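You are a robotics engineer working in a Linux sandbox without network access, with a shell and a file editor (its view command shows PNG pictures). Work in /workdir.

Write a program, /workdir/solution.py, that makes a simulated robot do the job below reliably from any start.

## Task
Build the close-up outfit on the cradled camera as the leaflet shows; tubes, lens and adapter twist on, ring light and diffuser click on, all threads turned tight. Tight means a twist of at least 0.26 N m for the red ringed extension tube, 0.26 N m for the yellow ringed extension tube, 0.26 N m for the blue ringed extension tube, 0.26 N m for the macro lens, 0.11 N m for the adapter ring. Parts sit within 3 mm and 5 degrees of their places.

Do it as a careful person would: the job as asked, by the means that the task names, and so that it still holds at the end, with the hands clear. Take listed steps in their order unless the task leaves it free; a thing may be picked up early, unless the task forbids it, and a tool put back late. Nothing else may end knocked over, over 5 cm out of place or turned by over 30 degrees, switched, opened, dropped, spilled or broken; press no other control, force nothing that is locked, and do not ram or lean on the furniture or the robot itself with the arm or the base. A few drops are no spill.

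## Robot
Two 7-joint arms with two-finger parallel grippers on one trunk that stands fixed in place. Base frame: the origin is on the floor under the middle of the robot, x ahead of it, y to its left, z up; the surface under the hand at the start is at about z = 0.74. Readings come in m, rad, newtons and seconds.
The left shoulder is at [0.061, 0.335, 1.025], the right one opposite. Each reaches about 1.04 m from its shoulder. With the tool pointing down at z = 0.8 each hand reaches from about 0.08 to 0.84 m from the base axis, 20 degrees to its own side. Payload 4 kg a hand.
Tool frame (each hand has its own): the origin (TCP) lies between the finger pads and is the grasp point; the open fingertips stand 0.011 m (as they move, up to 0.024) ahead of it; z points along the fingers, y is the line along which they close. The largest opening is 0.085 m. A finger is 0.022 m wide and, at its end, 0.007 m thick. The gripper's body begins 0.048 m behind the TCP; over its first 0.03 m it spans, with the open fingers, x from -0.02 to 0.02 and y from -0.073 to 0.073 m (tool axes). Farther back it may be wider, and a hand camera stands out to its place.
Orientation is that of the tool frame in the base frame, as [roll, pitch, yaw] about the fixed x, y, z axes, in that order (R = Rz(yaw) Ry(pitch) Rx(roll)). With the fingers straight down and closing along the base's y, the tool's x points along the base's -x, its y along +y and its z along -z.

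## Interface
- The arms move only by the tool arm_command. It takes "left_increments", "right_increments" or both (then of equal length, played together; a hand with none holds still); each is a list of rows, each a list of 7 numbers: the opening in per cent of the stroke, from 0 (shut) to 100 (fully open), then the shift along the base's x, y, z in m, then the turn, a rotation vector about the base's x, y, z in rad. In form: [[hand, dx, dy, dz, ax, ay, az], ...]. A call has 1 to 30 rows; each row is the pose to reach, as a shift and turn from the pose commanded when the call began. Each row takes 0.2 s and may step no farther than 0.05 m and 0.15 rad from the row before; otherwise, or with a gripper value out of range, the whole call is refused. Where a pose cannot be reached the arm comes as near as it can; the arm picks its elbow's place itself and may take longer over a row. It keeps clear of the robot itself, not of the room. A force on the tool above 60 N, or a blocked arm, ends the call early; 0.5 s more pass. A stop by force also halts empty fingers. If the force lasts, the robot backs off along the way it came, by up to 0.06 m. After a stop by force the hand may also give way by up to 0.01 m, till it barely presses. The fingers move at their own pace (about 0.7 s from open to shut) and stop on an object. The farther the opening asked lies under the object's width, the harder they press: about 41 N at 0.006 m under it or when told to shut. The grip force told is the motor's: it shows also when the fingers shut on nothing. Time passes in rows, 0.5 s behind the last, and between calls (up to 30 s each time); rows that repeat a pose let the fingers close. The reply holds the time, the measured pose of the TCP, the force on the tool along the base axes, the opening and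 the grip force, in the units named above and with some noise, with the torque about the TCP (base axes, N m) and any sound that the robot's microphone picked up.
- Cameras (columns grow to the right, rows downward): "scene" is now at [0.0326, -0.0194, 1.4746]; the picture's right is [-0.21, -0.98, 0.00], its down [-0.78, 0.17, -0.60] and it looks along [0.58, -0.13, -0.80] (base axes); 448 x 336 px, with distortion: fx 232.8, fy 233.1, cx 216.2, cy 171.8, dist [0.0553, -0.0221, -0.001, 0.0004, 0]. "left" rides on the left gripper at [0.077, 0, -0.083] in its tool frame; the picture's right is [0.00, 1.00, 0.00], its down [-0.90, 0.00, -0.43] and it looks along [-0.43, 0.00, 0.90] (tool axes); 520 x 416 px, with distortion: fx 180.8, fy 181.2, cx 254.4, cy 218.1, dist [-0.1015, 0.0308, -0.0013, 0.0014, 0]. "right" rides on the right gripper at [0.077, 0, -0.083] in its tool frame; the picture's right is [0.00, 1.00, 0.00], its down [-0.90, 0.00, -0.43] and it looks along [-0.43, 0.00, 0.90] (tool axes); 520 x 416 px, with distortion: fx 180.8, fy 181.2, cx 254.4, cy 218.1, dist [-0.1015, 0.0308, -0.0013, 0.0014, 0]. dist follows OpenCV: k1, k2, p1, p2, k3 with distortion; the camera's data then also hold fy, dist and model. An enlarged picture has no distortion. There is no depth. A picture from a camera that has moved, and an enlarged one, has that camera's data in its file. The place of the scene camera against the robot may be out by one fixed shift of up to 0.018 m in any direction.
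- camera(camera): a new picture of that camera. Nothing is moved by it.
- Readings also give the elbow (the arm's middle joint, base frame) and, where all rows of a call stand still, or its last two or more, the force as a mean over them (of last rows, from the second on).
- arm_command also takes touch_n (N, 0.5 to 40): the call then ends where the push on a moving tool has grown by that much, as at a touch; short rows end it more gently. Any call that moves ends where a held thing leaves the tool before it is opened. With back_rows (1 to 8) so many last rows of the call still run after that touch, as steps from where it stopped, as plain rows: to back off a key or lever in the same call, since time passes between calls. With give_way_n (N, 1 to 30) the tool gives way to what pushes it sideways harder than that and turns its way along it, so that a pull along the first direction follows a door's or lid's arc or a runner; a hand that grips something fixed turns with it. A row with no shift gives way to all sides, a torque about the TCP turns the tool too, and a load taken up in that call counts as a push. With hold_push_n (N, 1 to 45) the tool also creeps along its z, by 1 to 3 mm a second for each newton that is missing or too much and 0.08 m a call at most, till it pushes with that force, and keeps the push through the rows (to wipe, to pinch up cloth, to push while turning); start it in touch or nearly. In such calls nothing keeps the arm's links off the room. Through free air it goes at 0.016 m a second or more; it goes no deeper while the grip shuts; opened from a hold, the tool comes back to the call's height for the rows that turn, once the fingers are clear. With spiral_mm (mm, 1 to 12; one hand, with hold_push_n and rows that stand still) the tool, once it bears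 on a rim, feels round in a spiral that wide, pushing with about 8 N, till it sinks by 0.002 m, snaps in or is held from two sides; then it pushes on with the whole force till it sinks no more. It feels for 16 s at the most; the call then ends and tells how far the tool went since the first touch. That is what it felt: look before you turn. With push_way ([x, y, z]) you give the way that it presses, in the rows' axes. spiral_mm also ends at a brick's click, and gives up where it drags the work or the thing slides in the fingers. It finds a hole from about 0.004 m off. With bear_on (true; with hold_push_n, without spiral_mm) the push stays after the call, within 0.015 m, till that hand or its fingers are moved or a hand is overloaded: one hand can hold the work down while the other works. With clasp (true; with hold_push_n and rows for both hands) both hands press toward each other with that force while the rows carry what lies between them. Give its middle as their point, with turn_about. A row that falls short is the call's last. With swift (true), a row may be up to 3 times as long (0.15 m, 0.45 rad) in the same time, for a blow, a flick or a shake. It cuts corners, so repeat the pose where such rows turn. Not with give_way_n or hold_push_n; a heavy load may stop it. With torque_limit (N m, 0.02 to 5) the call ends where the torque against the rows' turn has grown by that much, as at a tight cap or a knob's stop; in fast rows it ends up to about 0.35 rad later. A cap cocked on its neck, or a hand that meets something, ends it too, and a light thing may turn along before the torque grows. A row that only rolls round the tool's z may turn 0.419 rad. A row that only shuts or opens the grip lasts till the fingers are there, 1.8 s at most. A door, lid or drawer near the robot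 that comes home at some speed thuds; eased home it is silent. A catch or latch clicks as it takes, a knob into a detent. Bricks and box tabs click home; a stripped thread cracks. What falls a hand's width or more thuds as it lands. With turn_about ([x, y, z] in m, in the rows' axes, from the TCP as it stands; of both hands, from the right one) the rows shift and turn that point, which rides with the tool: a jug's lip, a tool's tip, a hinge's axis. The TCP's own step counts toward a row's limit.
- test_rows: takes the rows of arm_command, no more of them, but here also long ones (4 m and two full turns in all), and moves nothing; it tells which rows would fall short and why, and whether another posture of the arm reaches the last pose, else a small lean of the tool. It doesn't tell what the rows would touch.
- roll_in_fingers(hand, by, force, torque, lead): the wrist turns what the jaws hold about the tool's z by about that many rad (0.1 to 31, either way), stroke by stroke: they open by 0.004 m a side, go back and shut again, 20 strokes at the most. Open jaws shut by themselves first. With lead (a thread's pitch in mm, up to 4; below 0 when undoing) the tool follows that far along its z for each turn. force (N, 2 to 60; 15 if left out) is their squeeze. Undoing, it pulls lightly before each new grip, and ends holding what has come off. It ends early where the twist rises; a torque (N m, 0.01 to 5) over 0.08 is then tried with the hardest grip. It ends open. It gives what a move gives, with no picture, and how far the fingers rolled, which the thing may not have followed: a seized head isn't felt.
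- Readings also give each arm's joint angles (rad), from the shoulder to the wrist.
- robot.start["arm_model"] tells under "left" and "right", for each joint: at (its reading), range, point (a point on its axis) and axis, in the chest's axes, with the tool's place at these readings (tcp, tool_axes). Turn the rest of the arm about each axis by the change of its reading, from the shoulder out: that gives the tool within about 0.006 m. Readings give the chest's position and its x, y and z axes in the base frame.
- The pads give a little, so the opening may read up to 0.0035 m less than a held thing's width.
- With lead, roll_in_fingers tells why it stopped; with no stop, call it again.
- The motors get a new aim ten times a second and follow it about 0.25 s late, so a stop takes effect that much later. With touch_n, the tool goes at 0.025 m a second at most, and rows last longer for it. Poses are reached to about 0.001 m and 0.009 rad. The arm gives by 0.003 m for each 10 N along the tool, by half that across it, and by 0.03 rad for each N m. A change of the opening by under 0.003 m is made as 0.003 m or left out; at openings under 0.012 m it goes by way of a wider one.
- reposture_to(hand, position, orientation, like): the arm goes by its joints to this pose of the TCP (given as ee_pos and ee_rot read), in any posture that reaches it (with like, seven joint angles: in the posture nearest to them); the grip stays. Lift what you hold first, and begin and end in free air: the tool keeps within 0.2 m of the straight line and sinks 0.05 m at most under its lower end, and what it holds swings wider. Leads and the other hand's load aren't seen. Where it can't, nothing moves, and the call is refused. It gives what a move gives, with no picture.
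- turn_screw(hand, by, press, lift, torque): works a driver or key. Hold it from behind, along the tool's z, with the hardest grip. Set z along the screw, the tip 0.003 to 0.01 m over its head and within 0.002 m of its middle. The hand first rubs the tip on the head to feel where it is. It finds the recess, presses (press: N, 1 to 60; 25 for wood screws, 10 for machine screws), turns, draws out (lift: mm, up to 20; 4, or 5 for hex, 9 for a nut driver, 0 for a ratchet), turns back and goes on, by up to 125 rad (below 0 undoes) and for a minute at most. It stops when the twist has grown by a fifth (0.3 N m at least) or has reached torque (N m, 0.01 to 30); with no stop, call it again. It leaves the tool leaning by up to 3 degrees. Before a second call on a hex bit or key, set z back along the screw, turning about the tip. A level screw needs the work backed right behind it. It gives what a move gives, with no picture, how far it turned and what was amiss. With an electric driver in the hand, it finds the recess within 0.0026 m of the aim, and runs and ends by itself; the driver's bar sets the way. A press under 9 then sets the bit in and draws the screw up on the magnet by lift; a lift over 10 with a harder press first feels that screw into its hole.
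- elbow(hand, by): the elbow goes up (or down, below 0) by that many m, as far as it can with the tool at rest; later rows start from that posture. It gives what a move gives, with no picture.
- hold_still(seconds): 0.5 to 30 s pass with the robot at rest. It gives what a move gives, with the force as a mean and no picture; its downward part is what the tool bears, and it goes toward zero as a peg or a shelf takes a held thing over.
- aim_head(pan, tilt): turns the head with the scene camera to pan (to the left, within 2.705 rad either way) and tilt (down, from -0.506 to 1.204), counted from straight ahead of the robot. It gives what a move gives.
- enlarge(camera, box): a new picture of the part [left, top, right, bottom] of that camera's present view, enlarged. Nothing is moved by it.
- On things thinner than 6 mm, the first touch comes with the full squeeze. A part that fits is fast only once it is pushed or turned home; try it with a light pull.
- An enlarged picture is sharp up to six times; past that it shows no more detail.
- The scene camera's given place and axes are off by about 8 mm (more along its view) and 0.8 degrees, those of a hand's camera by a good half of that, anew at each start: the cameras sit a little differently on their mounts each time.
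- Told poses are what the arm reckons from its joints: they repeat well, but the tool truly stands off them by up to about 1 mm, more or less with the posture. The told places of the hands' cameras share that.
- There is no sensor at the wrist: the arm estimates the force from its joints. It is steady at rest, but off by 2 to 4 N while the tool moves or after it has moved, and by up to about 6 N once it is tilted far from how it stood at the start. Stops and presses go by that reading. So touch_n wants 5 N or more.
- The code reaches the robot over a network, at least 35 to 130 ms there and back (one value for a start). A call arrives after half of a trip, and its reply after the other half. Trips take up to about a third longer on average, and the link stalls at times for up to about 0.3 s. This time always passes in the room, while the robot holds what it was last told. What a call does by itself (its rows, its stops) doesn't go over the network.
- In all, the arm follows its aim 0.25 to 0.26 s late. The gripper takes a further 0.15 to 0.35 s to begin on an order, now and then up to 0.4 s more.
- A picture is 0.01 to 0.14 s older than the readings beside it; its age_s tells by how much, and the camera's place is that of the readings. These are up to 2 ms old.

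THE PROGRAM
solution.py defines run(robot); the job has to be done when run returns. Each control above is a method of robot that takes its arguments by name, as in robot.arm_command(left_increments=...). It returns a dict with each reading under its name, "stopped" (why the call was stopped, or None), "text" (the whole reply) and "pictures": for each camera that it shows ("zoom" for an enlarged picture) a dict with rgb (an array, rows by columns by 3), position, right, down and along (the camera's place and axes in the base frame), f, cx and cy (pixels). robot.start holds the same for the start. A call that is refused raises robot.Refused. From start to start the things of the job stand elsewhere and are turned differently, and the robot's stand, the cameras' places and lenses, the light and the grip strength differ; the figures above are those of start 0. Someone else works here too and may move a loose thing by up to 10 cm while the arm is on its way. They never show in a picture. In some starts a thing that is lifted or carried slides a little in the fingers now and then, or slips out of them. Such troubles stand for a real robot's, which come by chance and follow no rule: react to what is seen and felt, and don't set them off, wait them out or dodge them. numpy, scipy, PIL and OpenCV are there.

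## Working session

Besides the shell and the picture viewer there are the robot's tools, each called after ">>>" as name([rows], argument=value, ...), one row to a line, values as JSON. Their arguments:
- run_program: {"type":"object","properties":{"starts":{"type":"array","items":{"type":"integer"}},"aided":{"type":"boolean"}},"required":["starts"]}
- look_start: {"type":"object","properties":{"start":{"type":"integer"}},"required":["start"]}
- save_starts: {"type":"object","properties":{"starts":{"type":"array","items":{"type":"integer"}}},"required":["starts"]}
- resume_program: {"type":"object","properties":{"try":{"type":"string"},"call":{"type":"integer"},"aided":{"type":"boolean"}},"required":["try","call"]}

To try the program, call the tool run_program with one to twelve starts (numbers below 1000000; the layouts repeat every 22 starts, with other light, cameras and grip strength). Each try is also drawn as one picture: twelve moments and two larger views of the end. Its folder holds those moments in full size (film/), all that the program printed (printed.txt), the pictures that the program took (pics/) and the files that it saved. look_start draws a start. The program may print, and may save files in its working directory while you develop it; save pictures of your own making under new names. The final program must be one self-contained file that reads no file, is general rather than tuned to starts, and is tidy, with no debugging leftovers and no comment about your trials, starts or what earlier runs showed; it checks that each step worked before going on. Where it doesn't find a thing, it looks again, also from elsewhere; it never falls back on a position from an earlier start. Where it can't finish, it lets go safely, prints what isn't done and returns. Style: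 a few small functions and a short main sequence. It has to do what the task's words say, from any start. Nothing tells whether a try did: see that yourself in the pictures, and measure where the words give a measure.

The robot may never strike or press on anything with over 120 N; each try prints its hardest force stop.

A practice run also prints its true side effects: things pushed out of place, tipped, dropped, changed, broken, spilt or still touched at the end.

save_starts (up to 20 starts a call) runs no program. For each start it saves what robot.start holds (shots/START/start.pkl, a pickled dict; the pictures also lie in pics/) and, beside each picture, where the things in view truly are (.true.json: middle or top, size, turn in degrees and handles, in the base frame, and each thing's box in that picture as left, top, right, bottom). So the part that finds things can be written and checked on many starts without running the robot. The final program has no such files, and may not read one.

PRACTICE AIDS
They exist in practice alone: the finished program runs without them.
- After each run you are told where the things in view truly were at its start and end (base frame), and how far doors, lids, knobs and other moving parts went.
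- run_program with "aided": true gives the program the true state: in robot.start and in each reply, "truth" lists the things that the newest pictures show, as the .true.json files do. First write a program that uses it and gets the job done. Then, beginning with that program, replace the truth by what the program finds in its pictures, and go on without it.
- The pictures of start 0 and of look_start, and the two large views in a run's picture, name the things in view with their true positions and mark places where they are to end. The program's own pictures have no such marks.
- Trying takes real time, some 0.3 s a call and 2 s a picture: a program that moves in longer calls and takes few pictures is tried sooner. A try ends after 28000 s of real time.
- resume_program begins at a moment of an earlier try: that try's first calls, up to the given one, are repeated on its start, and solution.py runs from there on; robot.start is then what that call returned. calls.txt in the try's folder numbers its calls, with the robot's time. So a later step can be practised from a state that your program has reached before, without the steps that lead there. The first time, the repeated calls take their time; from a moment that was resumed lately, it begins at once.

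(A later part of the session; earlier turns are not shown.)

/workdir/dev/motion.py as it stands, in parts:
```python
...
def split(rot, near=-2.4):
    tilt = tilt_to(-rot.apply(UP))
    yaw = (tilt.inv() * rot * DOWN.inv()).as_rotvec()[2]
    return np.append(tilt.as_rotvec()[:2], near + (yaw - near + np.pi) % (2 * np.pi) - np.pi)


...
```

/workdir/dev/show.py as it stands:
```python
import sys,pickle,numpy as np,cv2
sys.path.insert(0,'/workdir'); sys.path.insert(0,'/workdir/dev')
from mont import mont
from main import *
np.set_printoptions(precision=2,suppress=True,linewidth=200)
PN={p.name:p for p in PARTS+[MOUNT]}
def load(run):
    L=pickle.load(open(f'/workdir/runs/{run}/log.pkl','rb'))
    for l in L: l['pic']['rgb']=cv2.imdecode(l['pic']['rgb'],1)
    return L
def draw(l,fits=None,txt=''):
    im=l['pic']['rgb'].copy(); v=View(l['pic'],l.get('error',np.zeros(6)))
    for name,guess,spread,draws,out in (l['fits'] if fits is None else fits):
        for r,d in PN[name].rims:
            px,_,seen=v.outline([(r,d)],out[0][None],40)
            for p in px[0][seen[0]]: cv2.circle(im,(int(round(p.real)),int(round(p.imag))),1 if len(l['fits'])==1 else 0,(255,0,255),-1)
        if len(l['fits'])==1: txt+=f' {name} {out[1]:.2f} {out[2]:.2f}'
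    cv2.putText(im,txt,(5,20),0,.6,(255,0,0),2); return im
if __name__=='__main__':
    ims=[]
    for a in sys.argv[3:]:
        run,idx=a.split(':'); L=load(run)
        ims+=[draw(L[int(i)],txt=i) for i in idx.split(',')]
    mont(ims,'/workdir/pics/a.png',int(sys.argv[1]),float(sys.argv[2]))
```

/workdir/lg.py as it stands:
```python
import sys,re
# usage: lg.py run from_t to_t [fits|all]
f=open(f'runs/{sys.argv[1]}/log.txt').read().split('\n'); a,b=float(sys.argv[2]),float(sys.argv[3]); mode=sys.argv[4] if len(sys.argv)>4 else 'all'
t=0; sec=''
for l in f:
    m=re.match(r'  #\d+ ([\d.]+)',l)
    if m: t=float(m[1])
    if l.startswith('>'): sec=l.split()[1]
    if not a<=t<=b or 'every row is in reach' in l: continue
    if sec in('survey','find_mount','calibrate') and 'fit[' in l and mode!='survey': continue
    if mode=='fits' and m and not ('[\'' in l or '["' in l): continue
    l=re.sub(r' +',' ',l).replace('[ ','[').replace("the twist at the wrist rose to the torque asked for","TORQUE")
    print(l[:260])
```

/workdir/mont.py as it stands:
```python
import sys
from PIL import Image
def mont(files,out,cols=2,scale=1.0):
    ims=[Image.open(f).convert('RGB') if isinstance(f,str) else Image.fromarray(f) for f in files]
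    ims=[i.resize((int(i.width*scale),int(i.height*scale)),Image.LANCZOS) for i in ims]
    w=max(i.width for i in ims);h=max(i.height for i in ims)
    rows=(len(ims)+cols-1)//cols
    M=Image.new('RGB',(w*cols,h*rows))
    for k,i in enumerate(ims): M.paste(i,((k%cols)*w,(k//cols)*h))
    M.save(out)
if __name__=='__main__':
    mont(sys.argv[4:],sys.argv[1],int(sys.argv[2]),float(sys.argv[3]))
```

```bash
cd /workdir; for r in "2 325 338" "7 68 75" "9 114 122" "9 143 149" "14 230 237"; do set -- $r; echo "== $r"; python3 lg.py 018_start$1 $2 $3 | grep -v EVENT | cut -c1-210; done; for s in 9 14; do echo == $s; grep -B9 -A1 "inspect.*ring light" runs/018_start$s/log.txt | head -12 | cut -c1-200;  grep -A3 "inspect.*ring light" runs/018_start$s/log.txt | grep fit | cut -c1-200; done
```

```text
== 2 325 338
 #160 326.2 R arm_3 [0.7557 0.058 0.797 0.1272 -0.3946 0.3633] F=[1.0, 1.3, 1.9] w=0.0764 q=[0.3 0.8 -0.3] 
 fit[55] adapter ring [0.7593 0.0587 0.7668] tilt=[-10.5 18.7] d=[-0.2 -0.5 -1.3] q=0.47 m=0.98 err=[-1.9 -2.1 -0.5] tilt=0
 #162 328.3 R arm_5 {'touch_n': 10} [0.7492 0.055 0.7792 0.1237 -0.4064 0.3543] F=[0.1, 1.7, 3.3] w=0.0764 q=[0.3 0.7 -0.4] 
 #163 330.4 R arm_1 [0.7504 0.0565 0.7848 0.1247 -0.4134 0.353 ] F=[-2.1, -0.7, 5.6] w=0.0515 q=[0.3 0.7 -0.4] 
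> put_on t=330.4 adapter ring
 #164 331.5 R arm_2 [0.7725 0.0652 0.8433 0.1275 -0.405 0.3551] F=[-0.4, 0.4, 1.5] w=0.0515 q=[0.3 0.9 -0.3] 
 #165 334.5 R arm_12 [0.4829 0.0252 0.9898 -0.4924 -0.6381 -0.6557] F=[1.4, 0.8, 2.9] w=0.0515 q=[0.5 1.2 -1.8] 
 fit[56] macro lens [0.5395 -0.0189 0.9163] tilt=[0.1 -0.7] d=[-0.9 0.6 0.9] q=0.53 m=0.56 err=[-0.1 0.1 0.3] tilt=0
 fit[57] adapter ring [0.4934 0.0131 0.9794] tilt=[-7.5 -24.3] d=[-1.2 -2.9 1.7] q=0.56 m=1.00 err=[-0.5 -0.2 -0.6] tilt=24
 #168 336.7 R arm_5 [0.5353 -0.008 0.9554 -0.3453 -0.229 -0.5979] F=[-0.6, 1.3, 3.8] w=0.0402 q=[0.2 1.3 -1.4] ['stopped in row 5 (right hand): the held thing left the tool; the commanded pose is now the measur
TROUBLE put_on stopped in row 5 (right hand): the held thing left the tool; the commanded pose is now the measured one
> put_back t=336.7
== 7 68 75
 #36 68.5 R arm_6 {'touch_n': 10} [0.5059 0.1177 0.7868 0.0008 0.005 -0.045 ] F=[0.7, 1.5, 2.5] w=0.0764 q=[0.2 1.1 -1. ] 
 #37 70.2 R arm_1 [0.5058 0.1182 0.787 0.0008 0.005 -0.045 ] F=[0.7, 1.3, 1.3] w=0.0568 q=[0.2 1.1 -1. ] 
> put_on t=70.2 red tube
 #38 71.1 R arm_2 [0.5056 0.1173 0.8572 -0.0023 0.0071 -0.046 ] F=[1.2, 2.2, 0.5] w=0.0568 q=[0.2 1.2 -1. ] 
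 #39 73.8 R arm_12 [0.5195 0.0032 0.8688 -0.0002 -0.0041 -1.11 ] F=[1.5, -0.4, 2.5] w=0.0152 q=[0. 1.1 -1.8] ['stopped in row 10 (right hand): the held thing left the tool; the commanded pose is now the measure
TROUBLE put_on stopped in row 10 (right hand): the held thing left the tool; the commanded pose is now the measured one
> put_back t=73.8
== 9 114 122
 #55 114.5 R arm_3 [0.7003 0.02 0.8027 0.084 -0.0596 0.948 ] F=[1.0, 1.3, 0.2] w=0.0765 q=[0.4 1.3 0.3] 
 fit[20] yellow tube [0.7014 0.022 0.7738] tilt=[0.7 -0.8] d=[-0.2 -0. -0.6] q=0.55 m=1.00 err=[0.6 1.2 1.3] tilt=0
 #57 116.5 R arm_5 {'touch_n': 10} [0.701 0.0206 0.7802 0.084 -0.0596 0.948 ] F=[-0.7, 1.4, -1.3] w=0.0765 q=[0.4 1.3 0.3] 
 #58 118.4 R arm_1 [0.701 0.0207 0.7804 0.0759 -0.0589 0.9478] F=[-2.0, 1.0, -1.8] w=0.056 q=[0.4 1.3 0.3] 
> put_on t=118.4 yellow tube
 #59 119.4 R arm_2 [0.7011 0.0204 0.8507 0.077 -0.0573 0.9479] F=[-0.9, 1.7, -2.1] w=0.056 q=[0.4 1.4 0.4] 
 #60 121.1 R arm_10 [0.6678 -0.0526 0.8699 0.0875 -0.0252 1.3298] F=[-0.7, 2.1, 0.2] w=0.0006 q=[0.5 1.3 0.7] ['stopped in row 5 (right hand): the held thing left the tool; the commanded pose is now the measure
TROUBLE put_on stopped in row 5 (right hand): the held thing left the tool; the commanded pose is now the measured one
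== 9 143 149
 #75 143.2 R arm_3 [0.6934 -0.0064 0.8033 -0.0695 -0.0663 -0.8468] F=[-1.2, 1.6, -0.3] w=0.0765 q=[0.1 1.4 -1.4] 
 fit[27] yellow tube [0.6942 -0.0065 0.7736] tilt=[-0.7 -0.6] d=[-0.5 0.4 -1. ] q=0.53 m=1.00 err=[0.3 0.4 1.2] tilt=0
 #77 145.2 R arm_5 {'touch_n': 10} [0.6931 -0.0051 0.7803 -0.08 -0.065 -0.8542] F=[0.0, 1.1, 0.7] w=0.0765 q=[0.1 1.3 -1.4] 
 #78 146.9 R arm_1 [0.6932 -0.0052 0.7806 -0.08 -0.065 -0.8542] F=[-0.4, 1.0, 0.7] w=0.0557 q=[0.1 1.3 -1.4] 
> put_on t=146.9 yellow tube
 #79 148.4 R arm_2 [0.6928 -0.0048 0.8504 -0.0773 -0.0681 -0.854 ] F=[-1.3, 1.6, 0.0] w=0.0163 q=[0.1 1.5 -1.4] ['stopped in row 2 (right hand): the held thing left the tool; the commanded pose is now the measu
TROUBLE put_on stopped in row 2 (right hand): the held thing left the tool; the commanded pose is now the measured one
> put_back t=148.4
== 14 230 237
 #112 231.6 R arm_4 {'touch_n': 10} [0.694 0.0684 0.7773 0.1085 -0.1692 0.5524] F=[-0.2, 1.7, 3.7] w=0.0764 q=[0.2 1. -0.1] 
 #113 233.5 R arm_1 [0.6937 0.0686 0.7778 0.1095 -0.171 0.5524] F=[-0.4, 1.2, 1.8] w=0.0569 q=[0.2 1. -0.1] 
> put_on t=233.5 blue tube
 #114 234.6 R arm_2 [0.6933 0.0691 0.8487 0.1095 -0.171 0.5524] F=[-0.9, -0.6, 0.9] w=0.0569 q=[0.2 1.2 -0.1] 
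 #115 236.4 R arm_13 [0.6139 0.0515 0.8754 0.007 -0.1592 -0.0222] F=[0.9, 1.5, 2.8] w=0.0 q=[0.2 1.1 -0.7] ['stopped in row 6 (right hand): the held thing left the tool; the commanded pose is now the measured o
TROUBLE put_on stopped in row 6 (right hand): the held thing left the tool; the commanded pose is now the measured one
== 9
> put_on t=487.2 ring light
  #212 488.3 R arm_2  [ 0.7088 -0.2953  0.8544  0.0048  0.0029  0.55  ] F=[-0.7, 1.5, -1.2] w=0.0195 q=[0.1 1.3 0.4] 
  #213 490.3 R arm_7  [ 0.5687 -0.2086  1.0069  0.0034  0.0081  0.948 ] F=[-1.4, 0.8, -1.4] w=0.0195 q=[0.1 1.4 0.6] 
   fit[63] adapter ring [ 0.59   -0.1198  0.9339] tilt=[-0.6 -1. ] d=[-0.2 -1.   0.6] q=0.71 m=1.00 err=[ 0.2 -0.9  1.9] tilt=0
   fit[64] ring light [ 0.5414 -0.1898  0.9875] tilt=[ 0.4 -0.1] d=[ 0.5 -0.9 -1.3] q=0.66 m=0.66 err=[0.4 0.2 1. ] tilt=0
  #216 492.9 R arm_3  [ 0.6169 -0.1388  0.9738 -0.0028  0.0064  0.948 ] F=[-1.5, 1.6, 0.2] w=0.0195 q=[0.2 1.4 0.5] 
  #217 494.7 R arm_6 {'touch_n': 6} [ 0.617  -0.1389  0.9687 -0.0002  0.0083  0.948 ] F=[-0.9, 2.7, 2.1] w=0.0195 q=[0.2 1.4 0.5] ["stopped in row 6 (right hand): the force on the tool changed by as m
  #218 496.7 R arm_1  [ 0.6173 -0.1379  0.9688 -0.0002  0.0083  0.948 ] F=[-0.2, 2.0, 1.2] w=0.0355 q=[0.2 1.4 0.5] 
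  #219 497.7 R arm_2  [ 0.6176 -0.1381  1.014  -0.0008  0.0075  0.948 ] F=[-0.4, 0.8, -1.1] w=0.0355 q=[0.2 1.5 0.5] 
> inspect t=497.7 ring light
  #220 500.3 R arm_6  [ 0.5904 -0.1191  0.9972  0.0027  0.0026  0.497 ] F=[0.1, 1.3, -0.4] w=0.0851 q=[0.1 1.4 0.1] 
--
   fit[65] ring light [ 0.5898 -0.1203  0.9505] tilt=[ 6.3 -2.4] d=[-0.5 -1.6  4. ] q=0.83 m=0.96 err=[0.1 0.6 1. ] tilt=6
   fit[70] ring light [ 0.5907 -0.1184  0.9502] tilt=[-0.5  1. ] d=[0.5 0.4 3.7] q=0.84 m=1.00 err=[0.6 0.5 1.7] tilt=2
   fit[71] ring light [ 0.5906 -0.1183  0.943 ] tilt=[ 0.3 -0.5] d=[ 0.4  0.4 -3.4] q=0.85 m=1.00 err=[0.7 0.7 1.5] tilt=0
== 14
> put_on t=505.4 ring light
  #214 506.4 R arm_2  [ 0.7049 -0.2167  0.8564  0.185  -0.0038  0.5468] F=[0.0, 0.5, -1.0] w=0.0196 q=[-0.   1.2  0.4] 
  #215 509.3 R arm_12  [ 0.4564  0.0206  1.0047  0.0027  0.0019 -0.044 ] F=[-2.0, -0.2, 1.5] w=0.0161 q=[ 0.   1.4 -0.8] 
   fit[65] adapter ring [ 0.5396 -0.0174  0.9328] tilt=[0.4 0. ] d=[-0.9  0.6  0.7] q=0.69 m=1.00 err=[-0.4  0.6  0.8] tilt=0
   fit[66] ring light [ 0.4515 -0.0118  0.9799] tilt=[4.  6.8] d=[-3.6  1.5 -6.8] q=0.64 m=0.73 err=[1.5 0.8 0.5] tilt=8
  #218 511.2 R arm_3  [ 0.5424  0.0163  0.9764 -0.068  -0.117  -0.0478] F=[-0.9, -0.7, 1.0] w=0.0161 q=[ 0.1  1.3 -0.8] 
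  #219 512.9 R arm_6 {'touch_n': 6} [ 0.5411  0.0167  0.9715 -0.0699 -0.121  -0.046 ] F=[-0.2, 2.7, 4.3] w=0.0161 q=[ 0.1  1.3 -0.8] ["stopped in row 6 (right hand): the force on the tool changed by a
  #220 514.2 R arm_1  [ 0.5411  0.0166  0.9716 -0.0701 -0.1209 -0.048 ] F=[-0.1, 2.3, 4.2] w=0.0348 q=[ 0.1  1.3 -0.8] 
  #221 515.0 R arm_1  [ 0.5359  0.0194  1.0158 -0.0699 -0.121  -0.046 ] F=[1.0, 0.1, 0.3] w=0.0348 q=[ 0.1  1.4 -0.8] 
> inspect t=515.0 ring light
  #222 518.3 R arm_7  [ 0.5406 -0.0181  0.9967  0.0017  0.0044  0.506 ] F=[-1.5, 1.7, 3.3] w=0.0852 q=[ 0.1  1.4 -0.1] 
--
   fit[67] ring light [ 0.5383 -0.0175  0.947 ] tilt=[-1.2 -7.9] d=[-2.2  0.6  1.7] q=0.83 m=1.00 err=[0.4 0.4 0.6] tilt=8
   fit[72] ring light [ 0.5404 -0.0174  0.9497] tilt=[-0.7  0.7] d=[-0.1  0.7  4.4] q=0.85 m=0.95 err=[0.3 0.5 0.3] tilt=1
   fit[73] ring light [ 0.5403 -0.0173  0.9424] tilt=[-0.2 -0.2] d=[-0.2  0.7 -3. ] q=0.83 m=0.94 err=[0.3 0.7 0.9] tilt=0
```

```bash
cd /workdir; python3 lg.py 018_start2 314 327 | cut -c1-200; python3 lg.py 018_start2 0 60 survey | grep adapter | cut -c1-160;  for s in 1 9 11; do grep -B6 "TROUBLE take" runs/018_start$s/log.txt | grep "fit\|take" | cut -c1-170; done; python3 - <<'E'
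import sys; sys.path[:0]=['dev']
from show import *
L=load('018_start7'); print(len(L), L[-1]['truth']['red ringed extension tube'])
L2=load('018_start2')
ims=[draw(L[i],[],str(i)) for i in (-3,-7,-11,-15)]+[draw(L2[i],None,str(i)) for i in (53,54,55,57)]
mont(ims,'/workdir/pics/a.png',4,0.7)
E
```

```text
 #146 314.0 R arm_1 [0.5395 -0.0188 0.9115 -0.0026 -0.0001 -0.857 ] F=[0.0, 0.5, 1.6] w=0.0706 q=[-0.1 1.2 -1.4] 
 #147 314.8 R arm_1 [0.5393 -0.0186 0.957 -0.0012 -0.0016 -0.857 ] F=[0.9, -0.8, 1.5] w=0.0706 q=[-0.1 1.3 -1.4] 
> inspect t=314.8 macro lens
 #148 318.4 R arm_13 [0.5413 -0.0197 0.9715 -0.0015 0.0015 0.499 ] F=[-1.1, 0.2, 0.1] w=0.085 q=[0.1 1.4 -0.2] 
 fit[51] macro lens [0.5404 -0.0195 0.9154] tilt=[0.3 -0.1] d=[-0.5 -0.2 -0.9] q=0.75 m=0.94 err=[0.4 -0.4 -0.6] tilt=0
> take t=318.4 adapter ring
 #151 321.1 R arm_8 [0.75 0.0554 0.8479 0.1013 -0.3079 0.3493] F=[0.4, 0.7, 1.6] w=0.085 q=[0.2 1.1 -0.2] 
 fit[52] adapter ring [0.7592 0.0588 0.7683] tilt=[-7.6 16.3] d=[1.4 1.5 -2.9] q=0.64 m=1.00 err=[-1.6 -1.5 0.8] tilt=0
 #154 322.7 R arm_3 [0.7684 0.065 0.8443 0.1152 -0.3765 0.3561] F=[-0.8, -0.4, 2.4] w=0.085 q=[0.2 1. -0.3] 
 fit[53] adapter ring [0.7587 0.0589 0.7691] tilt=[-0.1 -2.1] d=[-0.5 0.1 0.8] q=0.53 m=1.00 err=[1.1 -0.1 1.2] tilt=0
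 #157 324.4 R arm_3 [0.7529 0.057 0.8477 0.1041 -0.2835 0.3539] F=[0.4, 0.4, 1.7] w=0.085 q=[0.2 1.2 -0.2] 
 fit[54] adapter ring [0.7595 0.0592 0.7681] tilt=[-8.5 20. ] d=[0.8 0.3 -1. ] q=0.59 m=1.00 err=[-1.9 -1.2 0.8] tilt=0
 #160 326.2 R arm_3 [0.7557 0.058 0.797 0.1272 -0.3946 0.3633] F=[1.0, 1.3, 1.9] w=0.0764 q=[0.3 0.8 -0.3] 
 fit[55] adapter ring [0.7593 0.0587 0.7668] tilt=[-10.5 18.7] d=[-0.2 -0.5 -1.3] q=0.47 m=0.98 err=[-1.9 -2.1 -0.5] tilt=0
 fit[11] adapter ring [0.5437 -0.0241 0.7729] tilt=[8. 7.1] d=[83.3 185.5 8. ] q=0.35 m=0.73 err=[-215.6 -81.8 5.1] tilt=0
 fit[12] adapter ring [0.5099 0.1469 0.7648] tilt=[13. 22.] d=[49.6 -23.5 -0.1] q=0.38 m=0.51 err=[-251.8 90.1 -2.2] tilt=0
 fit[13] adapter ring [0.7245 -0.0787 0.7627] tilt=[5.4 6.5] d=[4.1 130.9 -2.2] q=0.27 m=1.00 err=[-34.6 -136.8 -5.2] tilt=0
 fit[14] adapter ring [0.7578 0.0573 0.7712] tilt=[-0. -1.4] d=[37.4 -113. 6.3] q=0.62 m=1.00 err=[0. -1.7 3.2] tilt=0
 fit[15] adapter ring [0.5448 -0.0155 0.7729] tilt=[22.2 -25.8] d=[84.4 194.1 8. ] q=0.30 m=0.64 err=[-208.9 -70.9 6.6] tilt=0
 fit[16] adapter ring [0.5425 -0.0126 0.7721] tilt=[15.1 -5.4] d=[82.1 -183. 7.2] q=0.27 m=0.79 err=[-214.6 -69. 4.5] tilt=0
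 fit[17] adapter ring [0.7369 -0.0795 0.7617] tilt=[-1.4 4.6] d=[16.5 130.1 -3.2] q=0.30 m=1.00 err=[-21.9 -138.8 -6.3] tilt=0
 fit[18] adapter ring [0.7589 0.0549 0.771 ] tilt=[-5.5 1.2] d=[38.5 -115.5 6.1] q=0.41 m=1.00 err=[0.7 -5.1 3. ] tilt=0
   fit[23] yellow tube [0.6299 0.0962 0.7734] tilt=[ 0.1 -0.2] d=[ 2.2  4.4 -1.7] q=0.70 m=0.80 err=[0.9 1.3 0.9] tilt=0
   fit[24] yellow tube [0.6339 0.0995 0.7721] tilt=[-0.3  3.9] d=[ 4.   3.3 -1.3] q=0.03 m=0.00 err=[72.  19.4 -0.4] tilt=0
TROUBLE take the yellow tube is not seen where it should be
   fit[43] blue tube [ 0.591  -0.1183  0.8625] tilt=[ 1.1 -1. ] d=[-0.1  0.2  0.2] q=0.65 m=1.00 err=[1.2 0.9 1.5] tilt=0
> take t=287.3 macro lens
   fit[44] macro lens [ 0.6042 -0.2864  0.7957] tilt=[-2.2 15.4] d=[  3.5   4.7 -10.5] q=0.08 m=0.00 err=[  3.2 -54.5 -11.2] tilt=0
TROUBLE take the macro lens is not seen where it should be
   fit[35] blue tube [ 0.5408 -0.0684  0.8614] tilt=[ 1.  -1.1] d=[0.1 0.4 0.4] q=0.61 m=1.00 err=[0.9 0.8 0.4] tilt=0
> take t=252.2 macro lens
   fit[36] macro lens [ 0.4264 -0.2123  0.796 ] tilt=[ -1.8 -17.8] d=[-3.2  0.1 -0.8] q=0.33 m=1.00 err=[-1.4 -1.2 -7.5] tilt=25
TROUBLE take the macro lens is not seen where it should be
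91 {'name': 'red ringed extension tube', 'centre': [0.516, 0.132, 0.768], 'size': [0.057, 0.054, 0.041], 'yaw': -5.0, 'tilt': 180, 'foot_top_z': [0.748, 0.789]}
```

View /workdir/pics/a.png

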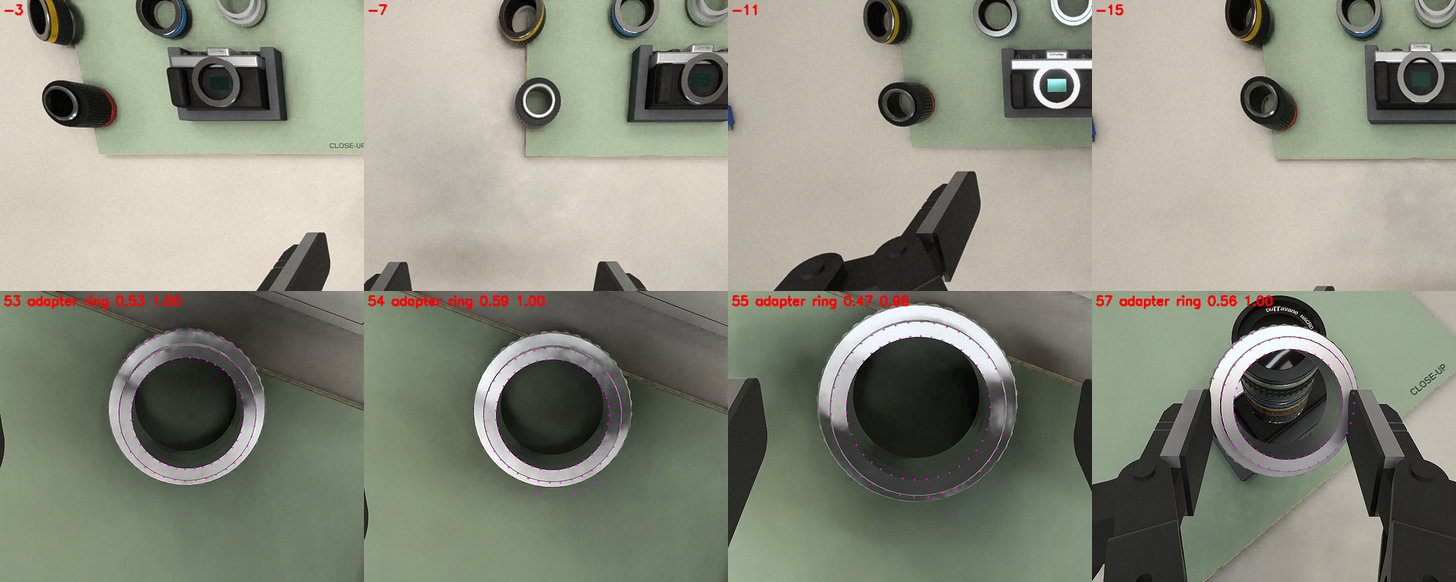

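```bash
cd /workdir; cat > dev/seat.py <<'E'
import re,glob,numpy as np
A=[];B=[];Z=[]
for f in sorted(glob.glob('/workdir/runs/01[78]*/log.txt')):
    sec='';known=None;seat=None;side='R';cal=None
    for l in open(f):
        if l.startswith('>'): sec=l.split()[1]; seat=None
        m=re.match(r'  #\d+ \S+ ([LR])',l)
        if m: side=m[1]
        if l.startswith('cal right'): cal=np.array(re.findall(r'\[(.*?)\]',l)[1].split(),float)
        m=re.match(r'   fit\[\d+\] (.*?) \[(.*?)\].*d=\[(.*?)\] q=(\S+) m=(\S+) (?:err=\[(.*?)\])?',l)
        if not m or not m[6]: continue
        e=np.array(m[6].split(),float); d=np.array(m[3].split(),float)
        if sec=='put_on':
            if seat is None: seat=(e,d)
            else:
                A.append([*(seat[0]-e)[:2],side=='L']); B.append([*(seat[0]-seat[1]-e)[:2],side=='L']); Z.append(m[1])
A=np.array(A);B=np.array(B)
for s in 0,1:
  for n,X in (('with',A),('without',B)):
    v=np.hypot(*X[X[:,2]==s,:2].T); print('LR'[1-s],n,len(v),np.percentile(v,[25,50,75,90,100]).round(1))
E
python3 dev/seat.py; grep -c spiral_mm runs/018*/log.txt; grep -h spiral_mm runs/018*/log.txt | sed 's/.*first touch//' | cut -c1-120
```

```text
R with 98 [0.7 1.  1.4 1.8 2.3]
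R without 98 [0.5 0.9 1.3 1.6 2.9]
L with 5 [0.4 0.6 0.7 0.9 1. ]
L without 5 [1.  1.6 2.3 3.2 3.8]
runs/018_start1/log.txt:1
runs/018_start10/log.txt:1
runs/018_start11/log.txt:0
runs/018_start12/log.txt:1
runs/018_start14/log.txt:2
runs/018_start2/log.txt:0
runs/018_start3/log.txt:1
runs/018_start4/log.txt:1
runs/018_start5/log.txt:2
runs/018_start6/log.txt:1
runs/018_start7/log.txt:0
runs/018_start9/log.txt:1
: [0.0014, 0.0005, 0.0]']
: [0.0004, 0.0006, -0.0002]']
: [0.0002, 0.0013, 0.0001]']
: [0.0013, -0.0028, -0.0056]', 'stopped in row 2 (right hand): it sank and bears again, or is held from two sides; the c
: [0.0009, 0.0008, -0.0001]']
: [-0.0008, 0.0007, -0.0028]']
: [0.0006, -0.0005, -0.0002]']
: [0.0004, 0.0004, -0.0003]']
: [0.001, 0.0013, -0.0002]']
: [-0.0001, 0.0004, -0.0002]']
: [0.0007, -0.0004, -0.0001]']
```

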